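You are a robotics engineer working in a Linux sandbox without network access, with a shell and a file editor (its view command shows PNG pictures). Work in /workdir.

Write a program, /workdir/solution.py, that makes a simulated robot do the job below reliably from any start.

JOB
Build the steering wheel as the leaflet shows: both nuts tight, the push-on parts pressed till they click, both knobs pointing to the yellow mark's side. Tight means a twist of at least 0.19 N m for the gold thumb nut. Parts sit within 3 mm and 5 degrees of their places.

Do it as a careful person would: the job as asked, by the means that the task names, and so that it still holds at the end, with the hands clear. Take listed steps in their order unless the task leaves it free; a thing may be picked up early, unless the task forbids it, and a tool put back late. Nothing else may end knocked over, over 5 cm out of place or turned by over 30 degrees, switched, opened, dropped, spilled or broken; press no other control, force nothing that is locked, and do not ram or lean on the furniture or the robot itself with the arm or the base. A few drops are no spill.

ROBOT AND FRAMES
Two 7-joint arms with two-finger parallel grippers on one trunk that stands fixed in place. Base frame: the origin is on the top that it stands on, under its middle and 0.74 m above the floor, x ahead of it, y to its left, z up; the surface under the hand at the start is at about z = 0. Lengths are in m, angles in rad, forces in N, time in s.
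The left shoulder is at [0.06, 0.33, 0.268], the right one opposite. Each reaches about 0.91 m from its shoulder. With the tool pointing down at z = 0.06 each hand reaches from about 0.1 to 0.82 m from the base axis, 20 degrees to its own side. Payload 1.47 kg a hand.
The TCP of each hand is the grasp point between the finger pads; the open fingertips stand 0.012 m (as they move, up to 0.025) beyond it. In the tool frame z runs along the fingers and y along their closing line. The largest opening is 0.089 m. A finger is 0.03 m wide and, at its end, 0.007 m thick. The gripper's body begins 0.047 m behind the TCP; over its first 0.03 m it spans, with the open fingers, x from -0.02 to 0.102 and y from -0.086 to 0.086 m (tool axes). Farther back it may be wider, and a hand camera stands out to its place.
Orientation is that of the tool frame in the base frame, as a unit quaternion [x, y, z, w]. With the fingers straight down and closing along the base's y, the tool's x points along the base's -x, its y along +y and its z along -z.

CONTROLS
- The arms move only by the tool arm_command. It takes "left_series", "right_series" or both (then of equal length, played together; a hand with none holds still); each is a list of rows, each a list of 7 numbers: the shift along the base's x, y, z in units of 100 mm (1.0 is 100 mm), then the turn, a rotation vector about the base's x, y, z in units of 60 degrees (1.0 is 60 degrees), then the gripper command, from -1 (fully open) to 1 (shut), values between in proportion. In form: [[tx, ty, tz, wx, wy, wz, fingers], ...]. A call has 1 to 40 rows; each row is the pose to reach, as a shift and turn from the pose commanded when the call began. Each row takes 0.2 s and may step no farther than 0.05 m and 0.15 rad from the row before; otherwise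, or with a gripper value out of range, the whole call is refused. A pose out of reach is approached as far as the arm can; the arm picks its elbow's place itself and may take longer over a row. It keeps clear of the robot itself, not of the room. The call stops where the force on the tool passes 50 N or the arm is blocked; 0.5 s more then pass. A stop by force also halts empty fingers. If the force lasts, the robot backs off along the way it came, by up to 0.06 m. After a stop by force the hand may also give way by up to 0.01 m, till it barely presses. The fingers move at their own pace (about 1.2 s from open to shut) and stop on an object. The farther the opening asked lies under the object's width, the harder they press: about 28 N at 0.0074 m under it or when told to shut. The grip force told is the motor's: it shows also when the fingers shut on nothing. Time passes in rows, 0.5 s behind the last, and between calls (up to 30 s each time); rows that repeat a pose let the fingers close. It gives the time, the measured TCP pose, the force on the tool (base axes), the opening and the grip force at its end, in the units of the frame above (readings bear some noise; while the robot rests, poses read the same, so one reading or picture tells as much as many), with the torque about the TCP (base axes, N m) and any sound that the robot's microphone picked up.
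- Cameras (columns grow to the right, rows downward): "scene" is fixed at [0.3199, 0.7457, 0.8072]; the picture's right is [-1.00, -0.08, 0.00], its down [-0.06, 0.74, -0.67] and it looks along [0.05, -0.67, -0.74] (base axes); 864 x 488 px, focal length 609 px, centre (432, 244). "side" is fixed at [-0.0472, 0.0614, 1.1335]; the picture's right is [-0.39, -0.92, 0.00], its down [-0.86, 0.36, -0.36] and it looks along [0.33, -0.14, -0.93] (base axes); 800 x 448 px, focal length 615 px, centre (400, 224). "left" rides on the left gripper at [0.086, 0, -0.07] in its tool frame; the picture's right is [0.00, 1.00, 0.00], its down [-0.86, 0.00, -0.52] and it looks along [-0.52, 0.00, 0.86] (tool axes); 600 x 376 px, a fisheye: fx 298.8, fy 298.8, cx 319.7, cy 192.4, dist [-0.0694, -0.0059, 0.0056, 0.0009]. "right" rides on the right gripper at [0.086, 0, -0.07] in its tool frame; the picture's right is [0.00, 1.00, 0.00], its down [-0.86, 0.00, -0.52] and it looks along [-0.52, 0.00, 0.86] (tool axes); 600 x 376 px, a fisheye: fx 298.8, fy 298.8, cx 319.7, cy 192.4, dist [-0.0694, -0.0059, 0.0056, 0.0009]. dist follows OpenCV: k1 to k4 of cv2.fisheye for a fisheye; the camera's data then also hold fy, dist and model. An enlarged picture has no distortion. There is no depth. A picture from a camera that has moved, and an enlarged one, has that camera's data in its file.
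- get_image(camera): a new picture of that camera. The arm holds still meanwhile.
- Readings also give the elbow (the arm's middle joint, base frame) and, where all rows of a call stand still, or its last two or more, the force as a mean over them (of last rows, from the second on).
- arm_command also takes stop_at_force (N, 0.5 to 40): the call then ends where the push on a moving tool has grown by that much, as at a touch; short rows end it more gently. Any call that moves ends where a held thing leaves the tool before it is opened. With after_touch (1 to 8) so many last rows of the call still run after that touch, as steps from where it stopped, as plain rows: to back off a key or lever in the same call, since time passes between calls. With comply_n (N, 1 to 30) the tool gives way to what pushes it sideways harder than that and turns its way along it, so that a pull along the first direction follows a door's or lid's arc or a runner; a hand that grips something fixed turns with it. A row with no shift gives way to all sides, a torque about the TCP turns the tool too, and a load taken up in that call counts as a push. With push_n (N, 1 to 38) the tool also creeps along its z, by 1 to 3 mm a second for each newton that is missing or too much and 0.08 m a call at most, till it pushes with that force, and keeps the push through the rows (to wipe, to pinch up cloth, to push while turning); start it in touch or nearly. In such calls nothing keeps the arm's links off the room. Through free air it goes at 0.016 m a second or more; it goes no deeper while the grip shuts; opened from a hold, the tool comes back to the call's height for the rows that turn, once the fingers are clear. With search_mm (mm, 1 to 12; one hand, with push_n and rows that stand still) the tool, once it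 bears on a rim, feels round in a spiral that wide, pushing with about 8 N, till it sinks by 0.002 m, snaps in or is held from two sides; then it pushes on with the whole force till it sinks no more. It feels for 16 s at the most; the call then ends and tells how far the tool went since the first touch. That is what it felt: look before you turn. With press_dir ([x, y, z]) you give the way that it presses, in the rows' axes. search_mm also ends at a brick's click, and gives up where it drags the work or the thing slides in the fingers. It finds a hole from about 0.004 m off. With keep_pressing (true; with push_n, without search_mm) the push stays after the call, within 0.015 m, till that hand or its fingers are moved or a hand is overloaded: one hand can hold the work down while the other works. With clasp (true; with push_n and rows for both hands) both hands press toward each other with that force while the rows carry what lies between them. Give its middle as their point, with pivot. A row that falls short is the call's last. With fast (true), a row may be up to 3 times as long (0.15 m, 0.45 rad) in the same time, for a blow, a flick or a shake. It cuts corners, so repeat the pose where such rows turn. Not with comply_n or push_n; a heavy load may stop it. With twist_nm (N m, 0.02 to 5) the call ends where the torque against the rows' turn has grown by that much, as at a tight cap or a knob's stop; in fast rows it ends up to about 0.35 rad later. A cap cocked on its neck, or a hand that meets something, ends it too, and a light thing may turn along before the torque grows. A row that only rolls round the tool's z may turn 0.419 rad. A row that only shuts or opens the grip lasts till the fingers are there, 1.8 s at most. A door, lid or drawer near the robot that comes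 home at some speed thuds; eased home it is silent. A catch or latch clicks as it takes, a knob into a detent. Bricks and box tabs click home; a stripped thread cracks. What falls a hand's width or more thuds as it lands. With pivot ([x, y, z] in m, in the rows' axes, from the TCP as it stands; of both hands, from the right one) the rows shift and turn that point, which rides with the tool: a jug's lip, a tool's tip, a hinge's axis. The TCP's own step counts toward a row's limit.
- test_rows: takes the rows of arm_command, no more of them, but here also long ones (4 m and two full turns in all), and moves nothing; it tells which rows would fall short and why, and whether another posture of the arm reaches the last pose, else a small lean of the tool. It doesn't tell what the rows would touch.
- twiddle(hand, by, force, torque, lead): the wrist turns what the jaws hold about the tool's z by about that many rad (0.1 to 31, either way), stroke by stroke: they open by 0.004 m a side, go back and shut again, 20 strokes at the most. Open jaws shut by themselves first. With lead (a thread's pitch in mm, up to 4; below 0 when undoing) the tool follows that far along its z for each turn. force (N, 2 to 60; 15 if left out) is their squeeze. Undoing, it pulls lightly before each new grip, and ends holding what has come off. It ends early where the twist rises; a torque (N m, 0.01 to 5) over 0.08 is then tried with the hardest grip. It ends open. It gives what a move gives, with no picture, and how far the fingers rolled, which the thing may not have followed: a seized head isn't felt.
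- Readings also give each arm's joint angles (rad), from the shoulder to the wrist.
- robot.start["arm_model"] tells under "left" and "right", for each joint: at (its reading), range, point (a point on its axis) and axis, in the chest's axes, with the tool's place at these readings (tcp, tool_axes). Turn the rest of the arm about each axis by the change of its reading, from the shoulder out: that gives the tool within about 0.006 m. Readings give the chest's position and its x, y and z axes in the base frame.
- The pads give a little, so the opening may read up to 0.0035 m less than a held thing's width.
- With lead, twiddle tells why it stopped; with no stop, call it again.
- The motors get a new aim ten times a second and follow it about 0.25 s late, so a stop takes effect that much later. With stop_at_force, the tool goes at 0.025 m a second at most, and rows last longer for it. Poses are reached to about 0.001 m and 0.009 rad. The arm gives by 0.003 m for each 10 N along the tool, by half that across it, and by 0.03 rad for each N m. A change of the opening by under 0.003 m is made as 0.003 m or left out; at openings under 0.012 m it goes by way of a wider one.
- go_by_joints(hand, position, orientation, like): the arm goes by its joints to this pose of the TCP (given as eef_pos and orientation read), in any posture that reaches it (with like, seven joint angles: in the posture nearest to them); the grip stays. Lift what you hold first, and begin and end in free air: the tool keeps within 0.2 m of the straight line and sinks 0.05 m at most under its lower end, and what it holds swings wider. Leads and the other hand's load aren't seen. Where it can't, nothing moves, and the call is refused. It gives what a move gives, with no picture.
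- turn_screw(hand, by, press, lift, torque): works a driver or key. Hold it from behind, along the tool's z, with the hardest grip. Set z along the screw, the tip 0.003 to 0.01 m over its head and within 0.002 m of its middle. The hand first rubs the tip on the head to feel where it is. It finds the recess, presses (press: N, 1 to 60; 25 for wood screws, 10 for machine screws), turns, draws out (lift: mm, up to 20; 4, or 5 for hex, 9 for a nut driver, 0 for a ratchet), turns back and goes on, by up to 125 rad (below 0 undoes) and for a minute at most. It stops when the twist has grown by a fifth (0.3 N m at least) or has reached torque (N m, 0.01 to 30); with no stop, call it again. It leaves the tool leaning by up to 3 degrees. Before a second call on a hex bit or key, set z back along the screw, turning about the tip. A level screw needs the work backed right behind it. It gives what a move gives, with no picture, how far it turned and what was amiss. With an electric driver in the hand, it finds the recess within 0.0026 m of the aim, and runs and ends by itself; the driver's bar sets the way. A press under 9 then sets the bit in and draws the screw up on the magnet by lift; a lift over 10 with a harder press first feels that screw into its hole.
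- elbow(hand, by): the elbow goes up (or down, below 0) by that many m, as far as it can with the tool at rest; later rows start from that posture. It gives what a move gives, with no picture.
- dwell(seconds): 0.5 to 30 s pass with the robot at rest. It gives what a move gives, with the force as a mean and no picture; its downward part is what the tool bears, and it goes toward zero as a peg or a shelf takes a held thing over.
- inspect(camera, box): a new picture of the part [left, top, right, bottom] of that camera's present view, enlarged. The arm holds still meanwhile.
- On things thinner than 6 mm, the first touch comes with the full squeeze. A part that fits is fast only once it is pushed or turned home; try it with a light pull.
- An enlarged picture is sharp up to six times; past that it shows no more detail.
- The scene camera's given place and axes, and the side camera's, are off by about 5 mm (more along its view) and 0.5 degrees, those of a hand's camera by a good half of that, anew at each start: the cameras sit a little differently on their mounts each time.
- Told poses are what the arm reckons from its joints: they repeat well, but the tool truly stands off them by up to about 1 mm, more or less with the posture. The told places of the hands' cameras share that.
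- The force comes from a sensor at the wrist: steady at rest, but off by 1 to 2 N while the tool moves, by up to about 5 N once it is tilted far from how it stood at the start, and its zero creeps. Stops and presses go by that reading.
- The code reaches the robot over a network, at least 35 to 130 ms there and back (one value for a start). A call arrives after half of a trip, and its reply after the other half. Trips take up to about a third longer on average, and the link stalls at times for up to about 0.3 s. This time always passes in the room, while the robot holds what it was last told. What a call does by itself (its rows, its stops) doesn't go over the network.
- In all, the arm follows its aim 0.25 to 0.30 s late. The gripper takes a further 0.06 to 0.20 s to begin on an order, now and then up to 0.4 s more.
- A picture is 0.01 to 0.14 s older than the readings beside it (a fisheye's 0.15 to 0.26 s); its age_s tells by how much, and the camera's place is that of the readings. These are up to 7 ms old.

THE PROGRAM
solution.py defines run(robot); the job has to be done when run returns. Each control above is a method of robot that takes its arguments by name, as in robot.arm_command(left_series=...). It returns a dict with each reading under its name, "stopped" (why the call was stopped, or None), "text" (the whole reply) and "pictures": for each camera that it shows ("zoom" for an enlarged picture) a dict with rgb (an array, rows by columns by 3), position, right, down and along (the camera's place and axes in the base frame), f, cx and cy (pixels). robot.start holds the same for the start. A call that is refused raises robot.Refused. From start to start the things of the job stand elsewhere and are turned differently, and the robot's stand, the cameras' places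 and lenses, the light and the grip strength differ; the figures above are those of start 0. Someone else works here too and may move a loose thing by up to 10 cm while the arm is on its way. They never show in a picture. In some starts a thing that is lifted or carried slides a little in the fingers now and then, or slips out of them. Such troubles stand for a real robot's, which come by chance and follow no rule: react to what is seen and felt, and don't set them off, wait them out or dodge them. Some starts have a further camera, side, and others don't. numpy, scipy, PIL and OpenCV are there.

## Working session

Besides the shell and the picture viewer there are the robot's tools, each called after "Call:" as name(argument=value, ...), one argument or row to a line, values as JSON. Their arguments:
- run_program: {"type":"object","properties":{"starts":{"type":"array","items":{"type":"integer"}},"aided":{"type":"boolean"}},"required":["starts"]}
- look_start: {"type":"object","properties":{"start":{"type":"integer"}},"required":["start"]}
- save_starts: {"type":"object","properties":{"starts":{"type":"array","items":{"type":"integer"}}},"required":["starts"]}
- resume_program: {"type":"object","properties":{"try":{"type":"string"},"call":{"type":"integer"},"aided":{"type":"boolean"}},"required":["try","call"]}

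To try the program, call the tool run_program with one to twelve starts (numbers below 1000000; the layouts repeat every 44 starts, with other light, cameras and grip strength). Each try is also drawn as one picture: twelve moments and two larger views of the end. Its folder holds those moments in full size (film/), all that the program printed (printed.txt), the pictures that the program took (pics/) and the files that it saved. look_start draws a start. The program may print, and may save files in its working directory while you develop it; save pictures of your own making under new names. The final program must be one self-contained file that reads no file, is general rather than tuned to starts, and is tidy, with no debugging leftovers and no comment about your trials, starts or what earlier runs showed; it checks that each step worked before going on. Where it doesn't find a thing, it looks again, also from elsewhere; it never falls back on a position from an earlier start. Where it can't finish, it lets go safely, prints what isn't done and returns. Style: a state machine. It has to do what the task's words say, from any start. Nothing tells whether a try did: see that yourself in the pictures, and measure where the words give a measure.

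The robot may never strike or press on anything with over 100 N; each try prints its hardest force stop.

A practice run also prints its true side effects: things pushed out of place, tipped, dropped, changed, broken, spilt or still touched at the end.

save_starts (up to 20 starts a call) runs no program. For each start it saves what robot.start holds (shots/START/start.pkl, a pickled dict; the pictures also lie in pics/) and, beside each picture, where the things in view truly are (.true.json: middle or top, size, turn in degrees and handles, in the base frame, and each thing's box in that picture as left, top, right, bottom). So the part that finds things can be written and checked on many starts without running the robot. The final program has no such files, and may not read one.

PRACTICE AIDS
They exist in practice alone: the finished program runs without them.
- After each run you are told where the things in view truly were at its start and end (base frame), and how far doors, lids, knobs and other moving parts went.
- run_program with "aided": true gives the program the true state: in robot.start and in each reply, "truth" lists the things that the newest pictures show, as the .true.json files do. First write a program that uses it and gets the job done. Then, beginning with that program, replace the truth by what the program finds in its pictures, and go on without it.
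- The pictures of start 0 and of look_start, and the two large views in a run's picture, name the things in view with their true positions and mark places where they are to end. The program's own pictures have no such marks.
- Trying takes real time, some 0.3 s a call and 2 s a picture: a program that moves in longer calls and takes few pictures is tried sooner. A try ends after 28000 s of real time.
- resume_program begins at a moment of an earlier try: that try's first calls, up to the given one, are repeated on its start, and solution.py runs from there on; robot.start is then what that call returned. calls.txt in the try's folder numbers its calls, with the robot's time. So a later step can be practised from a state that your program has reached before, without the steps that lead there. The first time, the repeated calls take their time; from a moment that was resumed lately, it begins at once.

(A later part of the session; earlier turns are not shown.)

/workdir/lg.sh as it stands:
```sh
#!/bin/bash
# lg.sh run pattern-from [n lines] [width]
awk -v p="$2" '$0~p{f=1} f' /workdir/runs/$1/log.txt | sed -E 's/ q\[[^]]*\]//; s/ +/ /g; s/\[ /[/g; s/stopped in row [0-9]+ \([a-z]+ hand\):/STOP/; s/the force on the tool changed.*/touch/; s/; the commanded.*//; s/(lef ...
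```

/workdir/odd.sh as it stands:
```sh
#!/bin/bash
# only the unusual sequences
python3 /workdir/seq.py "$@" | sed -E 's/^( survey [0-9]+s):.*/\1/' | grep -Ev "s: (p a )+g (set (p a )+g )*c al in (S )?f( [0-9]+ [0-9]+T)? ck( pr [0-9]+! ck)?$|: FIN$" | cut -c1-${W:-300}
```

Call:
run_program(
  starts=[58,65,66,67,68,69,70,71,72,73,74,75],
  aided=true,
)

```text
start 58: the program ran to its end; ended at 1175 s after 608 calls; force stops 0; side effects: none; picture: runs/035_start58/film.png
truly, at the start (base frame, m): green circuit board middle [0.433, 0.203, 0.006], turned 71.0 degrees; aluminium face plate middle [0.405, -0.365, 0.008], turned -117.0 degrees; dash display middle [0.252, 0.287, 0.01], turned -98.0 degrees; shift light bar middle [0.587, 0.339, 0.006], turned -170.0 degrees; gold thumb nut middle [0.126, 0.117, 0.008], turned 69.0 degrees; gold thumb nut middle [0.309, 0.153, 0.008], turned 48.0 degrees; orange knob middle [0.525, -0.356, 0.009], turned 25.0 degrees; purple knob middle [0.437, 0.325, 0.009], turned -137.0 degrees; red button cap middle [0.227, -0.013, 0.007], turned -68.0 degrees; yellow button cap middle [0.248, -0.255, 0.007], turned 162.0 degrees; green button cap middle [0.07, -0.203, 0.007], turned -149.0 degrees; blue button cap middle [0.232, -0.41, 0.007], turned 50.0 degrees; red hand grip middle [0.68, 0.278, 0.01], turned -1.0 degrees; red hand grip middle [0.596, -0.528, 0.01], turned -70.0 degrees; carbon wheel plate middle [0.381, -0.07, 0.044], turned -90.0 degrees; leaflet middle [0.653, -0.022, 0.133], turned -97.0 degrees
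truly, at the end (base frame, m): green circuit board middle [0.378, -0.07, 0.056], turned -92.0 degrees; aluminium face plate middle [0.379, -0.071, 0.074], turned -92.0 degrees; dash display middle [0.39, -0.07, 0.062], turned -92.0 degrees; shift light bar middle [0.422, -0.071, 0.062], turned 88.0 degrees; gold thumb nut middle [0.336, -0.135, 0.076], turned 45.0 degrees; gold thumb nut middle [0.34, -0.003, 0.076], turned 37.0 degrees; orange knob middle [0.347, -0.035, 0.08], turned -93.0 degrees; purple knob middle [0.345, -0.105, 0.08], turned -90.0 degrees; red button cap middle [0.416, -0.014, 0.078], turned -112.0 degrees; yellow button cap middle [0.38, -0.013, 0.078], turned 175.0 degrees; green button cap middle [0.413, -0.13, 0.078], turned 166.0 degrees; blue button cap middle [0.377, -0.129, 0.078], turned 134.0 degrees; red hand grip middle [0.381, 0.048, 0.056], turned -92.0 degrees; red hand grip middle [0.375, -0.188, 0.056], turned -91.0 degrees
The steering wheel is built.

start 65: the program ran to its end; ended at 83 s after 42 calls; force stops 0; side effects: none; picture: runs/035_start65/film.png
truly, at the start (base frame, m): green circuit board middle [0.323, 0.499, 0.006], turned 64.0 degrees; aluminium face plate middle [0.257, -0.307, 0.008], turned 58.0 degrees; dash display middle [0.162, 0.013, 0.01], turned 143.0 degrees; shift light bar middle [0.206, 0.189, 0.006], turned 168.0 degrees; gold thumb nut middle [0.327, -0.101, 0.008], turned 54.0 degrees; gold thumb nut middle [0.448, -0.037, 0.008], turned 29.0 degrees; orange knob middle [0.504, -0.121, 0.009], turned 14.0 degrees; purple knob middle [0.421, 0.322, 0.009], turned 141.0 degrees; red button cap middle [0.472, -0.234, 0.007], turned -144.0 degrees; yellow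 button cap middle [0.225, -0.043, 0.007], turned 100.0 degrees; green button cap middle [0.174, -0.125, 0.007], turned -101.0 degrees; blue button cap middle [0.384, -0.125, 0.007], turned -85.0 degrees; red hand grip middle [0.182, 0.309, 0.01], turned -100.0 degrees; red hand grip middle [0.262, -0.159, 0.01], turned 99.0 degrees; carbon wheel plate middle [0.332, 0.08, 0.044], turned -90.0 degrees; leaflet middle [0.618, 0.159, 0.133], turned -93.0 degrees
truly, at the end (base frame, m): green circuit board middle [0.323, 0.499, 0.006], turned 64.0 degrees; aluminium face plate middle [0.257, -0.307, 0.008], turned 58.0 degrees; dash display middle [0.162, 0.013, 0.01], turned 143.0 degrees; shift light bar middle [0.206, 0.189, 0.006], turned 168.0 degrees; gold thumb nut middle [0.327, -0.101, 0.008], turned 54.0 degrees; gold thumb nut middle [0.448, -0.037, 0.008], turned 29.0 degrees; orange knob middle [0.504, -0.121, 0.009], turned 14.0 degrees; purple knob middle [0.421, 0.322, 0.009], turned 141.0 degrees; red button cap middle [0.472, -0.234, 0.007], turned -144.0 degrees; yellow button cap middle [0.225, -0.043, 0.007], turned 100.0 degrees; green button cap middle [0.174, -0.125, 0.007], turned -101.0 degrees; blue button cap middle [0.384, -0.125, 0.007], turned -85.0 degrees; red hand grip middle [0.182, 0.309, 0.01], turned -100.0 degrees; red hand grip middle [0.262, -0.159, 0.01], turned 99.0 degrees
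Not mounted: circuit board, light bar, display, face plate, thumb nut, thumb nut, orange knob, purple knob, red cap, yellow cap, green cap, blue cap, hand grip, hand grip

start 66: the program ran to its end; ended at 1118 s after 584 calls; force stops 0; side effects: none; picture: runs/035_start66/film.png
truly, at the start (base frame, m): green circuit board middle [0.339, 0.351, 0.006], turned -32.0 degrees; aluminium face plate middle [0.528, -0.567, 0.008], turned 45.0 degrees; dash display middle [0.158, 0.012, 0.01], turned 77.0 degrees; shift light bar middle [0.369, 0.168, 0.006], turned 18.0 degrees; gold thumb nut middle [0.507, 0.141, 0.008], turned -3.0 degrees; gold thumb nut middle [0.244, 0.166, 0.008], turned -50.0 degrees; orange knob middle [0.268, -0.366, 0.009], turned -122.0 degrees; purple knob middle [0.58, 0.378, 0.009], turned -62.0 degrees; red button cap middle [0.299, -0.254, 0.007], turned -28.0 degrees; yellow button cap middle [0.257, -0.02, 0.007], turned 42.0 degrees; green button cap middle [0.215, -0.122, 0.007], turned -25.0 degrees; blue button cap middle [0.25, -0.467, 0.007], turned -32.0 degrees; red hand grip middle [0.505, -0.025, 0.01], turned 175.0 degrees; red hand grip middle [0.341, -0.37, 0.01], turned 11.0 degrees; carbon wheel plate middle [0.381, -0.07, 0.044], turned -90.0 degrees; leaflet middle [0.647, 0.047, 0.133], turned -88.0 degrees
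truly, at the end (base frame, m): green circuit board middle [0.377, -0.07, 0.056], turned -93.0 degrees; aluminium face plate middle [0.377, -0.07, 0.074], turned -93.0 degrees; dash display middle [0.389, -0.071, 0.062], turned -93.0 degrees; shift light bar middle [0.421, -0.072, 0.062], turned -93.0 degrees; gold thumb nut middle [0.335, -0.134, 0.077], turned -14.0 degrees; gold thumb nut middle [0.341, -0.002, 0.076], turned -48.0 degrees; orange knob middle [0.346, -0.033, 0.08], turned -93.0 degrees; purple knob middle [0.343, -0.103, 0.08], turned -92.0 degrees; red button cap middle [0.416, -0.013, 0.078], turned -44.0 degrees; yellow button cap middle [0.38, -0.012, 0.078], turned 41.0 degrees; green button cap middle [0.411, -0.129, 0.078], turned -32.0 degrees; blue button cap middle [0.375, -0.127, 0.078], turned 101.0 degrees; red hand grip middle [0.383, 0.048, 0.056], turned -92.0 degrees; red hand grip middle [0.373, -0.188, 0.056], turned 88.0 degrees
The steering wheel is built.

start 67: the program ran to its end; ended at 1303 s after 746 calls; force stops 0; side effects: none; picture: runs/035_start67/film.png
truly, at the start (base frame, m): green circuit board middle [0.376, 0.26, 0.006], turned -82.0 degrees; aluminium face plate middle [0.42, -0.347, 0.008], turned -87.0 degrees; dash display middle [0.21, 0.042, 0.01], turned 176.0 degrees; shift light bar middle [0.5, 0.12, 0.006], turned -29.0 degrees; gold thumb nut middle [0.482, -0.157, 0.008], turned 80.0 degrees; gold thumb nut middle [0.255, -0.209, 0.008], turned -157.0 degrees; orange knob middle [0.443, -0.571, 0.009], turned 107.0 degrees; purple knob middle [0.226, 0.263, 0.009], turned -65.0 degrees; red button cap middle [0.125, -0.25, 0.007], turned 107.0 degrees; yellow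 button cap middle [0.214, -0.029, 0.007], turned -118.0 degrees; green button cap middle [0.261, -0.41, 0.007], turned 102.0 degrees; blue button cap middle [0.198, -0.269, 0.007], turned -86.0 degrees; red hand grip middle [0.587, 0.32, 0.01], turned 29.0 degrees; red hand grip middle [0.627, -0.381, 0.01], turned -152.0 degrees; carbon wheel plate middle [0.381, -0.07, 0.044], turned -90.0 degrees; leaflet middle [0.671, -0.094, 0.133], turned -92.0 degrees
truly, at the end (base frame, m): green circuit board middle [0.377, -0.069, 0.056], turned -90.0 degrees; aluminium face plate middle [0.378, -0.07, 0.074], turned -90.0 degrees; dash display middle [0.389, -0.069, 0.062], turned -90.0 degrees; shift light bar middle [0.421, -0.069, 0.062], turned -89.0 degrees; gold thumb nut middle [0.337, -0.004, 0.077], turned 145.0 degrees; gold thumb nut middle [0.338, -0.136, 0.076], turned -167.0 degrees; orange knob middle [0.344, -0.035, 0.08], turned -90.0 degrees; purple knob middle [0.345, -0.105, 0.08], turned -90.0 degrees; red button cap middle [0.413, -0.012, 0.078], turned 96.0 degrees; yellow button cap middle [0.377, -0.012, 0.078], turned -160.0 degrees; green button cap middle [0.414, -0.128, 0.078], turned 30.0 degrees; blue button cap middle [0.378, -0.128, 0.078], turned -72.0 degrees; red hand grip middle [0.377, 0.048, 0.056], turned -89.0 degrees; red hand grip middle [0.379, -0.188, 0.056], turned 90.0 degrees
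The steering wheel is built.

start 68: the program ran to its end; ended at 1024 s after 535 calls; force stops 0; side effects: none; picture: runs/035_start68/film.png
truly, at the start (base frame, m): green circuit board middle [0.426, 0.284, 0.006], turned -101.0 degrees; aluminium face plate middle [0.287, -0.252, 0.008], turned 12.0 degrees; dash display middle [0.363, 0.453, 0.01], turned -35.0 degrees; shift light bar middle [0.225, 0.436, 0.006], turned 10.0 degrees; gold thumb nut middle [0.26, 0.168, 0.008], turned -84.0 degrees; gold thumb nut middle [0.227, 0.065, 0.008], turned 84.0 degrees; orange knob middle [0.445, -0.423, 0.009], turned 28.0 degrees; purple knob middle [0.313, 0.348, 0.009], turned -31.0 degrees; red button cap middle [0.425, -0.199, 0.007], turned -134.0 degrees; yellow button cap middle [0.299, -0.373, 0.007], turned 27.0 degrees; green button cap middle [0.358, -0.361, 0.007], turned -153.0 degrees; blue button cap middle [0.183, -0.021, 0.007], turned 108.0 degrees; red hand grip middle [0.585, 0.336, 0.01], turned 16.0 degrees; red hand grip middle [0.592, -0.302, 0.01], turned -128.0 degrees; carbon wheel plate middle [0.382, 0.03, 0.044], turned -90.0 degrees; leaflet middle [0.651, 0.014, 0.133], turned -96.0 degrees
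truly, at the end (base frame, m): green circuit board middle [0.378, 0.03, 0.056], turned -93.0 degrees; aluminium face plate middle [0.378, 0.03, 0.074], turned -92.0 degrees; dash display middle [0.39, 0.03, 0.062], turned -93.0 degrees; shift light bar middle [0.422, 0.028, 0.062], turned -93.0 degrees; gold thumb nut middle [0.341, 0.098, 0.076], turned -125.0 degrees; gold thumb nut middle [0.335, -0.034, 0.077], turned 110.0 degrees; orange knob middle [0.346, 0.066, 0.08], turned -92.0 degrees; purple knob middle [0.343, -0.003, 0.08], turned -92.0 degrees; red button cap middle [0.416, 0.087, 0.078], turned -69.0 degrees; yellow button cap middle [0.38, 0.088, 0.078], turned 113.0 degrees; green button cap middle [0.411, -0.029, 0.078], turned -125.0 degrees; blue button cap middle [0.375, -0.028, 0.078], turned 152.0 degrees; red hand grip middle [0.383, 0.148, 0.056], turned -93.0 degrees; red hand grip middle [0.373, -0.088, 0.056], turned -93.0 degrees
The steering wheel is built.

start 69: the program ran to its end; ended at 1232 s after 654 calls; force stops 0; side effects: none; picture: runs/035_start69/film.png
truly, at the start (base frame, m): green circuit board middle [0.384, 0.459, 0.006], turned -157.0 degrees; aluminium face plate middle [0.414, -0.289, 0.008], turned 26.0 degrees; dash display middle [0.169, 0.294, 0.01], turned 132.0 degrees; shift light bar middle [0.313, 0.328, 0.006], turned -90.0 degrees; gold thumb nut middle [0.385, 0.225, 0.008], turned -111.0 degrees; gold thumb nut middle [0.277, 0.024, 0.008], turned 75.0 degrees; orange knob middle [0.212, -0.227, 0.009], turned -123.0 degrees; purple knob middle [0.503, 0.211, 0.009], turned 79.0 degrees; red button cap middle [0.259, -0.048, 0.007], turned 155.0 degrees; yellow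 button cap middle [0.508, 0.034, 0.007], turned 19.0 degrees; green button cap middle [0.424, -0.406, 0.007], turned 161.0 degrees; blue button cap middle [0.187, -0.021, 0.007], turned -114.0 degrees; red hand grip middle [0.657, 0.431, 0.01], turned 90.0 degrees; red hand grip middle [0.623, -0.307, 0.01], turned -165.0 degrees; leaflet middle [0.659, 0.147, 0.133], turned -88.0 degrees; carbon wheel plate middle [0.382, 0.03, 0.044], turned -90.0 degrees
truly, at the end (base frame, m): green circuit board middle [0.378, 0.03, 0.056], turned -92.0 degrees; aluminium face plate middle [0.378, 0.03, 0.074], turned -92.0 degrees; dash display middle [0.39, 0.03, 0.062], turned -92.0 degrees; shift light bar middle [0.422, 0.029, 0.062], turned 88.0 degrees; gold thumb nut middle [0.34, 0.097, 0.077], turned -166.0 degrees; gold thumb nut middle [0.336, -0.035, 0.076], turned 114.0 degrees; orange knob middle [0.346, 0.066, 0.08], turned -91.0 degrees; purple knob middle [0.344, -0.004, 0.08], turned -92.0 degrees; red button cap middle [0.416, 0.087, 0.078], turned 169.0 degrees; yellow button cap middle [0.38, 0.088, 0.078], turned 35.0 degrees; green button cap middle [0.412, -0.029, 0.078], turned 163.0 degrees; blue button cap middle [0.376, -0.028, 0.078], turned -69.0 degrees; red hand grip middle [0.381, 0.148, 0.056], turned 89.0 degrees; red hand grip middle [0.375, -0.088, 0.056], turned -92.0 degrees
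The steering wheel is built.

start 70: the program ran to its end; ended at 1241 s after 671 calls; force stops 0; side effects: none; picture: runs/035_start70/film.png
truly, at the start (base frame, m): green circuit board middle [0.17, 0.089, 0.006], turned -6.0 degrees; aluminium face plate middle [0.453, -0.34, 0.008], turned -87.0 degrees; dash display middle [0.138, -0.079, 0.01], turned -154.0 degrees; shift light bar middle [0.333, 0.196, 0.006], turned 79.0 degrees; gold thumb nut middle [0.232, -0.246, 0.008], turned 13.0 degrees; gold thumb nut middle [0.249, -0.09, 0.008], turned 170.0 degrees; orange knob middle [0.309, -0.249, 0.009], turned 107.0 degrees; purple knob middle [0.48, -0.048, 0.009], turned 75.0 degrees; red button cap middle [0.412, -0.562, 0.007], turned 142.0 degrees; yellow button cap middle [0.151, -0.175, 0.007], turned -147.0 degrees; green button cap middle [0.415, -0.503, 0.007], turned -155.0 degrees; blue button cap middle [0.314, -0.475, 0.007], turned 71.0 degrees; red hand grip middle [0.408, 0.138, 0.01], turned 2.0 degrees; red hand grip middle [0.623, -0.435, 0.01], turned -65.0 degrees; carbon wheel plate middle [0.381, -0.07, 0.044], turned -90.0 degrees; leaflet middle [0.649, -0.128, 0.133], turned -88.0 degrees
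truly, at the end (base frame, m): green circuit board middle [0.378, -0.07, 0.056], turned -88.0 degrees; aluminium face plate middle [0.377, -0.069, 0.074], turned -88.0 degrees; dash display middle [0.39, -0.069, 0.062], turned -88.0 degrees; shift light bar middle [0.421, -0.068, 0.062], turned -88.0 degrees; gold thumb nut middle [0.335, -0.006, 0.077], turned 119.0 degrees; gold thumb nut middle [0.341, -0.138, 0.076], turned 113.0 degrees; orange knob middle [0.343, -0.036, 0.08], turned -88.0 degrees; purple knob middle [0.346, -0.106, 0.08], turned -88.0 degrees; red button cap middle [0.411, -0.01, 0.078], turned -67.0 degrees; yellow button cap middle [0.375, -0.011, 0.078], turned -145.0 degrees; green button cap middle [0.415, -0.126, 0.078], turned -46.0 degrees; blue button cap middle [0.379, -0.127, 0.078], turned -170.0 degrees; red hand grip middle [0.373, 0.048, 0.056], turned -88.0 degrees; red hand grip middle [0.382, -0.188, 0.056], turned -89.0 degrees
The steering wheel is built.

start 71: the program ran to its end; ended at 1407 s after 676 calls; force stops 0; side effects: none; picture: runs/035_start71/film.png
truly, at the start (base frame, m): green circuit board middle [0.218, 0.17, 0.006], turned -43.0 degrees; aluminium face plate middle [0.31, -0.364, 0.008], turned 22.0 degrees; dash display middle [0.105, -0.062, 0.01], turned 27.0 degrees; shift light bar middle [0.166, 0.017, 0.006], turned 118.0 degrees; gold thumb nut middle [0.353, -0.235, 0.008], turned 167.0 degrees; gold thumb nut middle [0.2, -0.154, 0.008], turned -152.0 degrees; orange knob middle [0.449, -0.393, 0.009], turned 128.0 degrees; purple knob middle [0.545, 0.201, 0.009], turned 97.0 degrees; red button cap middle [0.417, -0.472, 0.007], turned -91.0 degrees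; yellow button cap middle [0.443, -0.236, 0.007], turned 113.0 degrees; green button cap middle [0.173, -0.299, 0.007], turned -40.0 degrees; blue button cap middle [0.484, -0.274, 0.007], turned -174.0 degrees; red hand grip middle [0.342, 0.391, 0.01], turned -62.0 degrees; red hand grip middle [0.483, -0.122, 0.01], turned 163.0 degrees; carbon wheel plate middle [0.331, -0.07, 0.044], turned -90.0 degrees; leaflet middle [0.631, -0.085, 0.133], turned -89.0 degrees
truly, at the end (base frame, m): green circuit board middle [0.328, -0.069, 0.056], turned -91.0 degrees; aluminium face plate middle [0.328, -0.069, 0.074], turned -91.0 degrees; dash display middle [0.34, -0.07, 0.062], turned -91.0 degrees; shift light bar middle [0.372, -0.07, 0.062], turned -91.0 degrees; gold thumb nut middle [0.289, -0.003, 0.076], turned 161.0 degrees; gold thumb nut middle [0.286, -0.135, 0.076], turned 143.0 degrees; orange knob middle [0.296, -0.034, 0.08], turned -91.0 degrees; purple knob middle [0.295, -0.104, 0.08], turned -92.0 degrees; red button cap middle [0.366, -0.012, 0.078], turned -75.0 degrees; yellow button cap middle [0.33, -0.011, 0.078], turned 128.0 degrees; green button cap middle [0.363, -0.128, 0.078], turned -28.0 degrees; blue button cap middle [0.327, -0.127, 0.078], turned -160.0 degrees; red hand grip middle [0.33, 0.048, 0.056], turned -91.0 degrees; red hand grip middle [0.325, -0.188, 0.056], turned 89.0 degrees
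The steering wheel is built.

start 72: the program ran to its end; ended at 1177 s after 625 calls; force stops 0; side effects: none; picture: runs/035_start72/film.png
truly, at the start (base frame, m): green circuit board middle [0.095, 0.156, 0.006], turned -3.0 degrees; aluminium face plate middle [0.401, -0.462, 0.008], turned 180.0 degrees; dash display middle [0.174, 0.031, 0.01], turned -95.0 degrees; shift light bar middle [0.315, 0.286, 0.006], turned 125.0 degrees; gold thumb nut middle [0.15, -0.358, 0.008], turned 99.0 degrees; gold thumb nut middle [0.367, 0.039, 0.008], turned 83.0 degrees; orange knob middle [0.649, -0.439, 0.009], turned -84.0 degrees; purple knob middle [0.416, 0.178, 0.009], turned 70.0 degrees; red button cap middle [0.227, -0.444, 0.007], turned 37.0 degrees; yellow button cap middle [0.484, -0.112, 0.007], turned -163.0 degrees; green button cap middle [0.608, -0.476, 0.007], turned -146.0 degrees; blue button cap middle [0.202, -0.202, 0.007], turned 106.0 degrees; red hand grip middle [0.42, 0.29, 0.01], turned -174.0 degrees; red hand grip middle [0.384, -0.625, 0.01], turned -131.0 degrees; carbon wheel plate middle [0.381, -0.17, 0.044], turned -90.0 degrees; leaflet middle [0.669, -0.126, 0.133], turned -92.0 degrees
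truly, at the end (base frame, m): green circuit board middle [0.378, -0.17, 0.056], turned -91.0 degrees; aluminium face plate middle [0.378, -0.171, 0.074], turned -91.0 degrees; dash display middle [0.39, -0.171, 0.062], turned -91.0 degrees; shift light bar middle [0.422, -0.171, 0.062], turned 89.0 degrees; gold thumb nut middle [0.336, -0.235, 0.076], turned 156.0 degrees; gold thumb nut middle [0.339, -0.103, 0.076], turned 41.0 degrees; orange knob middle [0.346, -0.135, 0.08], turned -90.0 degrees; purple knob middle [0.345, -0.205, 0.08], turned -92.0 degrees; red button cap middle [0.416, -0.113, 0.078], turned 121.0 degrees; yellow button cap middle [0.38, -0.113, 0.078], turned -166.0 degrees; green button cap middle [0.413, -0.229, 0.078], turned -150.0 degrees; blue button cap middle [0.377, -0.229, 0.078], turned 106.0 degrees; red hand grip middle [0.38, -0.052, 0.056], turned 89.0 degrees; red hand grip middle [0.375, -0.288, 0.056], turned -91.0 degrees
The steering wheel is built.

start 73: the program ran to its end; ended at 1133 s after 622 calls; force stops 0; side effects: none; picture: runs/035_start73/film.png
truly, at the start (base frame, m): green circuit board middle [0.364, 0.159, 0.006], turned -112.0 degrees; aluminium face plate middle [0.314, -0.56, 0.008], turned -76.0 degrees; dash display middle [0.195, 0.222, 0.01], turned 54.0 degrees; shift light bar middle [0.172, -0.05, 0.006], turned -127.0 degrees; gold thumb nut middle [0.158, -0.15, 0.008], turned 16.0 degrees; gold thumb nut middle [0.238, 0.124, 0.008], turned -122.0 degrees; orange knob middle [0.415, -0.361, 0.009], turned 119.0 degrees; purple knob middle [0.592, 0.181, 0.009], turned 0.0 degrees; red button cap middle [0.15, -0.286, 0.007], turned 168.0 degrees;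 yellow button cap middle [0.341, -0.34, 0.007], turned -24.0 degrees; green button cap middle [0.226, -0.024, 0.007], turned 146.0 degrees; blue button cap middle [0.523, -0.552, 0.007], turned 177.0 degrees; red hand grip middle [0.334, 0.34, 0.01], turned 100.0 degrees; red hand grip middle [0.594, -0.518, 0.01], turned 20.0 degrees; leaflet middle [0.576, -0.163, 0.133], turned -92.0 degrees; carbon wheel plate middle [0.331, -0.12, 0.044], turned -90.0 degrees
truly, at the end (base frame, m): green circuit board middle [0.327, -0.119, 0.056], turned -91.0 degrees; aluminium face plate middle [0.328, -0.12, 0.074], turned -92.0 degrees; dash display middle [0.339, -0.12, 0.062], turned -91.0 degrees; shift light bar middle [0.371, -0.12, 0.062], turned 89.0 degrees; gold thumb nut middle [0.286, -0.185, 0.077], turned -11.0 degrees; gold thumb nut middle [0.29, -0.053, 0.077], turned -154.0 degrees; orange knob middle [0.296, -0.084, 0.08], turned -92.0 degrees; purple knob middle [0.294, -0.154, 0.08], turned -92.0 degrees; red button cap middle [0.365, -0.063, 0.078], turned -178.0 degrees; yellow button cap middle [0.329, -0.062, 0.078], turned -11.0 degrees; green button cap middle [0.362, -0.179, 0.078], turned 85.0 degrees; blue button cap middle [0.326, -0.178, 0.078], turned -170.0 degrees; red hand grip middle [0.331, -0.002, 0.056], turned 89.0 degrees; red hand grip middle [0.325, -0.238, 0.056], turned 88.0 degrees
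The steering wheel is built.

start 74: the program ran to its end; ended at 933 s after 497 calls; force stops 0; side effects: none; picture: runs/035_start74/film.png
truly, at the start (base frame, m): green circuit board middle [0.35, 0.207, 0.006], turned 1.0 degrees; aluminium face plate middle [0.371, -0.259, 0.008], turned -159.0 degrees; dash display middle [0.449, 0.065, 0.01], turned 111.0 degrees; shift light bar middle [0.381, 0.355, 0.006], turned 38.0 degrees; gold thumb nut middle [0.181, -0.18, 0.008], turned -177.0 degrees; gold thumb nut middle [0.134, 0.189, 0.008], turned 110.0 degrees; orange knob middle [0.604, -0.309, 0.009], turned 39.0 degrees; purple knob middle [0.635, 0.238, 0.009], turned -125.0 degrees; red button cap middle [0.51, -0.411, 0.007], turned 94.0 degrees; yellow button cap middle [0.523, -0.312, 0.007], turned 105.0 degrees; green button cap middle [0.224, -0.042, 0.007], turned 60.0 degrees; blue button cap middle [0.221, -0.358, 0.007], turned -47.0 degrees; red hand grip middle [0.276, 0.411, 0.01], turned -161.0 degrees; red hand grip middle [0.368, -0.496, 0.01], turned -102.0 degrees; leaflet middle [0.608, -0.056, 0.133], turned -91.0 degrees; carbon wheel plate middle [0.331, -0.02, 0.044], turned -90.0 degrees
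truly, at the end (base frame, m): green circuit board middle [0.327, -0.019, 0.056], turned -90.0 degrees; aluminium face plate middle [0.328, -0.02, 0.074], turned -90.0 degrees; dash display middle [0.339, -0.019, 0.062], turned -90.0 degrees; shift light bar middle [0.371, -0.019, 0.062], turned -90.0 degrees; gold thumb nut middle [0.288, -0.086, 0.077], turned 65.0 degrees; gold thumb nut middle [0.288, 0.046, 0.077], turned 110.0 degrees; orange knob middle [0.295, 0.015, 0.08], turned -89.0 degrees; purple knob middle [0.295, -0.055, 0.08], turned -91.0 degrees; red button cap middle [0.509, -0.46, 0.007], turned 75.0 degrees; yellow button cap middle [0.53, -0.456, 0.007], turned 121.0 degrees; green button cap middle [0.224, -0.042, 0.007], turned 60.0 degrees; blue button cap middle [0.221, -0.358, 0.007], turned -47.0 degrees; red hand grip middle [0.276, 0.411, 0.01], turned -161.0 degrees; red hand grip middle [0.368, -0.496, 0.01], turned -102.0 degrees
Not mounted: red cap, yellow cap, green cap, blue cap, hand grip, hand grip

start 75: the program ran to its end; ended at 1062 s after 558 calls; force stops 0; side effects: none; picture: runs/035_start75/film.png
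truly, at the start (base frame, m): green circuit board middle [0.354, 0.198, 0.006], turned 167.0 degrees; aluminium face plate middle [0.513, -0.482, 0.008], turned 31.0 degrees; dash display middle [0.291, 0.333, 0.01], turned -88.0 degrees; shift light bar middle [0.17, 0.265, 0.006], turned -139.0 degrees; gold thumb nut middle [0.122, -0.111, 0.008], turned -154.0 degrees; gold thumb nut middle [0.477, 0.09, 0.008], turned -93.0 degrees; orange knob middle [0.425, -0.363, 0.009], turned 80.0 degrees; purple knob middle [0.582, 0.341, 0.009], turned -137.0 degrees; red button cap middle [0.49, -0.295, 0.007], turned 155.0 degrees; yellow button cap middle [0.236, -0.289, 0.007], turned 79.0 degrees; green button cap middle [0.584, -0.262, 0.007], turned 1.0 degrees; blue button cap middle [0.273, -0.205, 0.007], turned -126.0 degrees; red hand grip middle [0.401, 0.402, 0.01], turned -179.0 degrees; red hand grip middle [0.389, -0.198, 0.01], turned 95.0 degrees; carbon wheel plate middle [0.331, -0.02, 0.044], turned -90.0 degrees; leaflet middle [0.615, 0.004, 0.133], turned -86.0 degrees
truly, at the end (base frame, m): green circuit board middle [0.328, -0.02, 0.056], turned -92.0 degrees; aluminium face plate middle [0.328, -0.02, 0.074], turned -92.0 degrees; dash display middle [0.34, -0.02, 0.062], turned -92.0 degrees; shift light bar middle [0.372, -0.022, 0.062], turned 88.0 degrees; gold thumb nut middle [0.286, -0.085, 0.077], turned -177.0 degrees; gold thumb nut middle [0.29, 0.047, 0.076], turned -144.0 degrees; orange knob middle [0.296, 0.016, 0.08], turned -92.0 degrees; purple knob middle [0.294, -0.053, 0.08], turned -92.0 degrees; red button cap middle [0.366, 0.037, 0.078], turned -117.0 degrees; yellow button cap middle [0.33, 0.038, 0.078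], turned 105.0 degrees; green button cap middle [0.362, -0.079, 0.078], turned 44.0 degrees; blue button cap middle [0.326, -0.078, 0.078], turned -100.0 degrees; red hand grip middle [0.332, 0.098, 0.056], turned 88.0 degrees; red hand grip middle [0.324, -0.138, 0.056], turned 88.0 degrees
The steering wheel is built.
```

```bash
cd /workdir; ./odd.sh $(ls runs | grep ^035) | grep -v "thumb nut [0-9]*s: p a g c al in S-\? f [0-9 ]*T ck"; ./lg.sh 035_start65 "== SURVEY" 70 150
```

```text
## 035_start58
 survey 64s
 hand grip 70s: p a g c al in S- f ck pr 38! ck
## 035_start65
 survey: SV FIN
## 035_start66
 survey 41s
 light bar 114s: p a p a g set p a g set p a g c al in !! f ck pr ck
## 035_start67
 survey 39s
 purple knob 171s: p a g set p a g c DROP FIND <z9 t180/180 e1> p a g set p a g set p a g c al in S f ck pr 30! ck
 green cap 172s: p a g set p a g c DROP FIND <z6 t180/180 e1> p a g set p a g set p a g c DROP FIND <z6 t0/0 e1> p a g c al in S f ck pr 20! ck
## 035_start68
 survey 5s
 thumb nut 200s: p a g [grasp] BLK p a FIND <z8 t0/0 e1> p a g c al in S- f 18 14T ck
 orange knob 60s: p a REF g c al in S f ck pr 30! ck
## 035_start69
 survey 56s
 light bar 128s: p a g set p a g set REF REF p a g c al in f ck pr 20! ck
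 display 122s: p a g set DROP FIND <z10 t0/0 e2> p a g set p a g c al in f ck pr 30! ck
## 035_start70
 survey 52s
 light bar 244s: p a p a g set DROP FIND <z6 t90/90 e3> p a g set p a g c al [align] BLK set p a FIND <z10 t0/0 e2> p a g set p a g c al in f ck pr 20! ck
 thumb nut 195s: p a g set p a g c al in S- f 19 12T ck
## 035_start71
 survey 48s
 display 318s: p a g DROP FIND <z67 t164/0 e291> p a FIND <z71 t177/0 e269> p a FIND <z54 t74/0 e295> p a p a FIND <z10 t0/0 e2> p a g set p a g c al in f ck pr 30! ck
 thumb nut 221s: p a g set p a g c al in S- al in S f 20 11T ck
## 035_start72
 survey 56s
## 035_start73
 survey 68s
 light bar 112s: p a g set p a g set p a g c al in !! f ck pr ck
 purple knob 54s: p a g c al in S f ck pr ck
## 035_start74
 survey 46s
 red cap: p a FIND <z6 t0/0 e3> p a FIND <z6 t0/0 e3> p a FIND <z6 t0/0 e3> p a FIND <z6 t0/0 e3> p a g [grasp] BLK p a g [grasp] BLK p a g [grasp] BLK p a g [grasp] BLK p a g [grasp] BLK p FIN
## 035_start75
 survey 43s
== SURVEY None None t0 real 0
 1 t1 a1 l [399.9 500.4 344.1] y-0.0 l-0.0 g54.7 F[0. 0.1 0.1] 
 fit #3 sh1.00 su0.84 ev32 other [378. 502.2 430.2] y-180.0 t180.0
 4 t4 a1 r [462.7 -10.2 279.9] y-0.0 l0.1 g54.7 F[0. 0. 0.1] 
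 fit #6 sh1.00 su0.81 ev30 other [440.4 -11.3 366. ] y180.0 t179.9
 settle #7 sh0.89 su0.26 ev-533 wheel [340.1 111.9 44. ] y93.3 t0.0 ERR [8.1 31.9 0. ] y-176.7 T0
 settle #7 sh0.82 su0.08 ev-662 wheel [335.2 783.1 44. ] y-3.2 t0.0 ERR [3.2 703.1 0. ] y86.8 T0
 settle #8 sh0.67 su0.80 ev598 wheel [329.3 80.2 44. ] y-90.2 t0.0 ERR [-2.7 0.2 0. ] y-0.2 T0
 9 t11 go_b0 r [275.5 -455. 360.3] y-120.1 l20.2 g54.7 F[-0.4 0.4 -0.4] 
 settle #11 sh0.44 su0.06 ev-339 wheel [-145. -454.6 44. ] y83.4 t0.0
 settle #11 sh0.95 su0.11 ev-1131 wheel [253.3 -287.3 44. ] y-121.2 t0.0
 12 t16 go_b0 l [59.2 580.3 359.6] y0.1 l20.0 g54.7 F[-0.6 -0.4 0.8] 
 settle #14 sh1.00 su0.15 ev-924 wheel [-61.5 758.9 44. ] y4.0 t0.0
 settle #14 sh1.00 su0.26 ev-645 wheel [-2.2 756.1 44. ] y0.2 t0.0
 15 t23 go_b0 r [276.1 -454.4 359.7] y149.9 l20.2 g54.7 F[-1.1 -1.6 0.5] 
 settle #17 sh0.82 su0.10 ev-592 wheel [272.9 -19.8 44. ] y-34.1 t0.0
 settle #17 sh0.81 su0.06 ev-974 wheel [245.4 -292.1 44. ] y65.8 t0.0
 18 t30 go_b0 r [272.5 -208.4 354.6] y-105.3 l11.3 g54.7 F[0. 0.5 -0.4] 
 19 t32 go_b0 r [59.1 -79.7 360.5] y0.1 l20.0 g54.7 F[0.1 1.9 -0.3] 
 settle #21 sh0.16 su0.58 ev35 wheel [-164.4 280.3 44. ] y-90.3 t0.0 ERR [-496.4 200.3 -0. ] y-0.3 T0
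 settle #21 sh0.96 su0.14 ev-934 wheel [-164.5 -358.9 44. ] y-90.2 t0.0 ERR [-496.5 -438.9 0. ] y-0.2 T0
 22 t41 go_b0 l [310.3 330. 359.8] y89.9 l19.9 g54.7 F[0.5 0.2 0. ] 
 settle #24 sh0.61 su0.87 ev653 wheel [329.3 80.7 44. ] y-90.0 t0.0 ERR [-2.7 0.7 -0. ] y-0.0 T0
 settle #24 sh0.75 su0.04 ev-600 wheel [-147.1 141.4 44. ] y79.7 t0.0 ERR [-479.1 61.4 0. ] y169.7 T0
 25 t48 go_b0 r [295.8 -330. 346.3] y180.0 l-6.3 g54.7 F[-0.1 0.8 0. ] 
 26 t50 go_b0 r [59.4 -579.9 359.8] y-0.1 l19.9 g54.7 F[0.2 1.6 -0.2] 
 settle #28 sh0.99 su0.21 ev-719 wheel [-163.9 -189.6 44. ] y-90.0 t0.0 ERR [-495.9 -269.6 0. ] y-0.0 T0
 settle #28 sh0.86 su0.16 ev-856 wheel [-164. -400.8 44. ] y-90.1 t0.0 ERR [-496. -480.8 0. ] y-0.1 T0
 29 t56 go_b0 l [276.5 455.5 360. ] y119.8 l20.0 g54.7 F[0.9 0.5 -0.7] 
 settle #31 sh0.58 su0.07 ev-647 wheel [251.8 168.5 44. ] y178.8 t0.0
 settle #31 sh0.50 su0.00 ev-443 wheel [-139.1 464.8 44. ] y95.2 t0.0
 32 t64 go_b0 r [309.9 -329.1 360. ] y-89.9 l19.8 g54.7 F[0. 1.1 -1.1] 
 settle #34 sh0.56 su0.08 ev-411 wheel [-133.4 -72.4 44. ] y90.6 t0.0
 settle #34 sh0.45 su0.03 ev-364 wheel [-20. -611.6 44. ] y175.2 t0.0
 35 t69 go_b0 r [184. -546.3 359.7] y-150.2 l20.4 g54.7 F[-0.2 -0.8 -0.3] 
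 settle #37 sh0.88 su0.08 ev-1076 wheel [249.1 -293. 44. ] y-119.3 t0.0
 settle #37 sh0.37 su0.06 ev-446 wheel [-89.8 -456.1 44. ] y-170.0 t0.0
 38 t74 go_b0 l [184.2 546.9 359.9] y150.1 l19.9 g54.7 F[0.9 0.6 -0.6] 
 settle #40 sh0.23 su0.40 ev-59 wheel [337.9 110.4 44. ] y-85.1 t0.0
 settle #40 sh1.00 su0.20 ev-863 wheel [291. 780.7 44. ] y179.8 t0.0
 eye [array([3.6, -1.8, 1.6]), array([3.2, 1.1, 1.6])] missing ['circuit board', 'light bar', 'display', 'face plate', 'thumb nut', 'thumb nut', 'oran
== FINISH None None t75 real 223
 41 t80 go_b0 l [301.6 265.3 480.5] y164.9 l0.1 g54.7 F[0. -0.1 0.1] 
 42 t83 go_b0 r [301.8 -265.4 480.2] y-164.9 l-0.0 g54.7 F[0. 0.2 0.3] 
```

```bash
cd /workdir && ./lg.sh 035_start74 "== PLAN red cap" 300 150 | grep -v "hue fails" | grep -Ev "^ [0-9]+ t" | head -70
```

```text
== PLAN red cap (-58, 36) t793 real 2865
 plan right cost 1.5 turn 1.5707963267948966 open 35 from [-91.6 0. ] to [363.5 39.1 98.9] [-90. -0.] 0.2s
== APPROACH red cap (-58, 36) t793 real 2865
 recognise #382 sh1.00 su0.18 ev-43 red cap [503. -417.5 6.5] y-0.4 t0.0 ERR [-6. 42.5 -0.5] y-76.4 T0
== FIND red cap (-58, 36) t802 real 2887
 settle #383 sh0.00 su0.00 ev0 leaflet [600.5 -18.7 132.7] y-90.0 t55.0 ERR [41.5 211.3 -0.3] y-9.0 T0
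 recognise #384 sh0.15 su0.92 ev12 red cap [402.3 -509.4 9.5] y76.9 t90.0 ERR [-106.7 -49.4 2.5] y0.9 T0
 recognise #385 sh0.00 su0.00 ev0 red cap [370.3 -497.5 6.5] y0.0 t0.0 ERR [-138.7 -37.5 -0.5] y-76.0 T0
 recognise #386 sh0.00 su0.00 ev0 red cap [392.2 -496. 6.5] y0.0 t0.0 ERR [-116.8 -36. -0.5] y-76.0 T0
 settle #389 sh0.00 su0.00 ev0 leaflet [600.5 -18.7 132.7] y-90.0 t55.0 ERR [41.5 211.3 -0.3] y-9.0 T0
 recognise #390 sh0.54 su0.33 ev-12 red cap [412.3 -511.6 9.5] y-91.7 t90.0 ERR [-96.7 -51.6 2.5] y-167.7 T0
 recognise #391 sh1.00 su0.60 ev20 red cap [510.6 -461.9 6.5] y-1.5 t0.0 ERR [1.6 -1.9 -0.5] y-77.5 T0
 recognise #392 sh0.64 su0.60 ev11 red cap [420.3 -504.7 9.5] y82.8 t90.0 ERR [-88.7 -44.7 2.5] y6.8 T0
 settle #395 sh0.47 su0.31 ev-224 leaflet [530.1 -56.9 132.7] y-81.4 t55.0 ERR [-28.9 173.1 -0.3] y-0.4 T0
 recognise #396 sh1.00 su0.65 ev30 red cap [508.4 -462.9 6.5] y-1.5 t0.0 ERR [-0.6 -2.9 -0.5] y-77.5 T0
 NOTED red cap [508.4 -462.9 6.5] y-1.5 t0.0 ERR [-0.6 -2.9 -0.5] y-77.5 T0
== PLAN red cap (-58, 36) t813 real 2927
 plan right cost 1.5 turn 1.5707963267948966 open 35 from [-91.5 -0. ] to [363.5 39.1 98.9] [-90. -0.] 0.2s
== APPROACH red cap (-58, 36) t813 real 2928
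 recognise #399 sh1.00 su0.46 ev-5 red cap [510.6 -459.5 6.5] y-0.8 t0.0 ERR [1.6 0.5 -0.5] y-76.8 T0
== FIND red cap (-58, 36) t818 real 2939
 settle #400 sh0.00 su0.00 ev0 leaflet [600.5 -18.7 132.7] y-90.0 t55.0 ERR [41.5 211.3 -0.3] y-9.0 T0
 recognise #401 sh0.20 su0.83 ev15 red cap [320.9 -491.3 6.5] y0.5 t0.0 ERR [-188.1 -31.3 -0.5] y-75.5 T0
 recognise #402 sh0.52 su0.37 ev-9 red cap [412.9 -510.9 9.5] y-90.4 t90.0 ERR [-96.1 -50.9 2.5] y-166.4 T0
 recognise #403 sh1.00 su0.47 ev-4 red cap [510.7 -459.6 6.5] y-1.0 t0.0 ERR [1.7 0.4 -0.5] y-77.0 T0
 settle #406 sh0.00 su0.00 ev0 leaflet [600.5 -18.7 132.7] y-90.0 t55.0 ERR [41.5 211.3 -0.3] y-9.0 T0
 recognise #407 sh0.40 su0.61 ev6 red cap [325.7 -491.5 9.5] y-105.9 t90.0 ERR [-183.3 -31.5 2.5] y178.1 T0
 recognise #408 sh1.00 su0.82 ev62 red cap [510.9 -461.9 6.5] y0.7 t0.0 ERR [1.9 -1.9 -0.5] y-75.3 T0
 NOTED red cap [510.9 -461.9 6.5] y0.7 t0.0 ERR [1.9 -1.9 -0.5] y-75.3 T0
== PLAN red cap (-58, 36) t824 real 2963
 plan right cost 1.5 turn -4.45058959258554 open 35 from [-104.3 -0. ] to [363.5 39.1 98.9] [-90. -0.] 0.2s
== APPROACH red cap (-58, 36) t824 real 2963
 recognise #411 sh1.00 su0.45 ev-11 red cap [510.8 -460.5 6.5] y-1.2 t0.0 ERR [1.8 -0.5 -0.5] y-77.2 T0
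== FIND red cap (-58, 36) t828 real 2972
 settle #412 sh0.00 su0.00 ev0 leaflet [600.5 -18.7 132.7] y-90.0 t55.0 ERR [41.5 211.3 -0.3] y-9.0 T0
 recognise #413 sh0.27 su0.81 ev12 red cap [331.2 -492.2 9.5] y-103.9 t90.0 ERR [-177.8 -32.2 2.5] y-179.9 T0
 recognise #414 sh0.27 su0.76 ev10 red cap [396.1 -507.7 9.5] y-104.0 t90.0 ERR [-112.9 -47.7 2.5] y-180.0 T0
 recognise #415 sh0.00 su0.00 ev0 red cap [409.2 -502.8 6.5] y0.0 t0.0 ERR [-99.8 -42.8 -0.5] y-76.0 T0
 settle #418 sh0.00 su0.00 ev0 leaflet [600.5 -18.7 132.7] y-90.0 t55.0 ERR [41.5 211.3 -0.3] y-9.0 T0
 recognise #419 sh0.40 su0.57 ev4 red cap [325.3 -491.5 9.5] y-105.9 t90.0 ERR [-183.7 -31.5 2.5] y178.1 T0
 recognise #420 sh1.00 su0.80 ev58 red cap [511. -462.1 6.5] y1.3 t0.0 ERR [2. -2.1 -0.5] y-74.7 T0
 NOTED red cap [511. -462.1 6.5] y1.3 t0.0 ERR [2. -2.1 -0.5] y-74.7 T0
== PLAN red cap (-58, 36) t833 real 2994
 plan right cost 1.5 turn -4.45058959258554 open 35 from [-103.7 -0. ] to [363.5 39.1 98.9] [-90. -0.] 0.2s
== APPROACH red cap (-58, 36) t833 real 2994
 recognise #423 sh1.00 su0.43 ev-10 red cap [511. -459.8 6.5] y-0.5 t0.0 ERR [2. 0.2 -0.5] y-76.5 T0
== FIND red cap (-58, 36) t837 real 3002
 settle #424 sh0.00 su0.00 ev0 leaflet [600.5 -18.7 132.7] y-90.0 t55.0 ERR [41.5 211.3 -0.3] y-9.0 T0
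 recognise #425 sh0.26 su0.80 ev11 red cap [352.3 -497.2 9.5] y-102.4 t90.0 ERR [-156.7 -37.2 2.5] y-178.4 T0
 recognise #426 sh0.00 su0.00 ev0 red cap [407.2 -505.8 6.5] y0.0 t0.0 ERR [-101.8 -45.8 -0.5] y-76.0 T0
 recognise #427 sh0.39 su0.56 ev3 red cap [409. -510.6 9.5] y-101.3 t90.0 ERR [-100. -50.6 2.5] y-177.3 T0
 settle #430 sh0.00 su0.00 ev0 leaflet [600.5 -18.7 132.7] y-90.0 t55.0 ERR [41.5 211.3 -0.3] y-9.0 T0
 recognise #431 sh0.40 su0.59 ev5 red cap [325.3 -491.3 9.5] y-105.9 t90.0 ERR [-183.7 -31.3 2.5] y178.1 T0
 recognise #432 sh1.00 su0.81 ev60 red cap [511. -461.9 6.5] y1.6 t0.0 ERR [2. -1.9 -0.5] y-74.4 T0
 NOTED red cap [511. -461.9 6.5] y1.6 t0.0 ERR [2. -1.9 -0.5] y-74.4 T0
== PLAN red cap (-58, 36) t842 real 3026
 plan right cost 1.5 turn -2.356194490192345 open 35 from [46.6 -0. ] to [363.5 39.1 98.9] [-180. -0.] 0.2s
== APPROACH red cap (-58, 36) t842 real 3026
 recognise #435 sh1.00 su0.90 ev81 red cap [507.1 -459.9 6.5] y1.9 t0.0 ERR [-1.9 0.1 -0.5] y-74.1 T0
 recognise #439 sh1.00 su0.93 ev87 red cap [507.2 -460.6 6.5] y0.6 t0.0 ERR [-1.8 -0.6 -0.5] y-75.4 T0
== GRASP red cap (-58, 36) t854 real 3050
 RAISED Blocked ['grasp:1863']
== BLOCKED red cap (-58, 36) t858 real 3058
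== PLAN red cap (-58, 36) t861 real 3064
 plan right cost 1.5 turn -4.45058959258554 open 35 from [-103.4 0. ] to [363.5 39.1 98.9] [-90. -0.] 0.2s
== APPROACH red cap (-58, 36) t861 real 3064
 recognise #448 sh1.00 su0.89 ev79 red cap [510.9 -460.7 6.5] y-0.7 t0.0 ERR [1.9 -0.7 -0.5] y-75.7 T0
 recognise #452 sh1.00 su0.71 ev41 red cap [510.7 -460.4 6.5] y0.5 t0.0 ERR [1.7 -0.4 -0.5] y-74.5 T0
== GRASP red cap (-58, 36) t872 real 3092
 RAISED Blocked ['grasp:1863']
```

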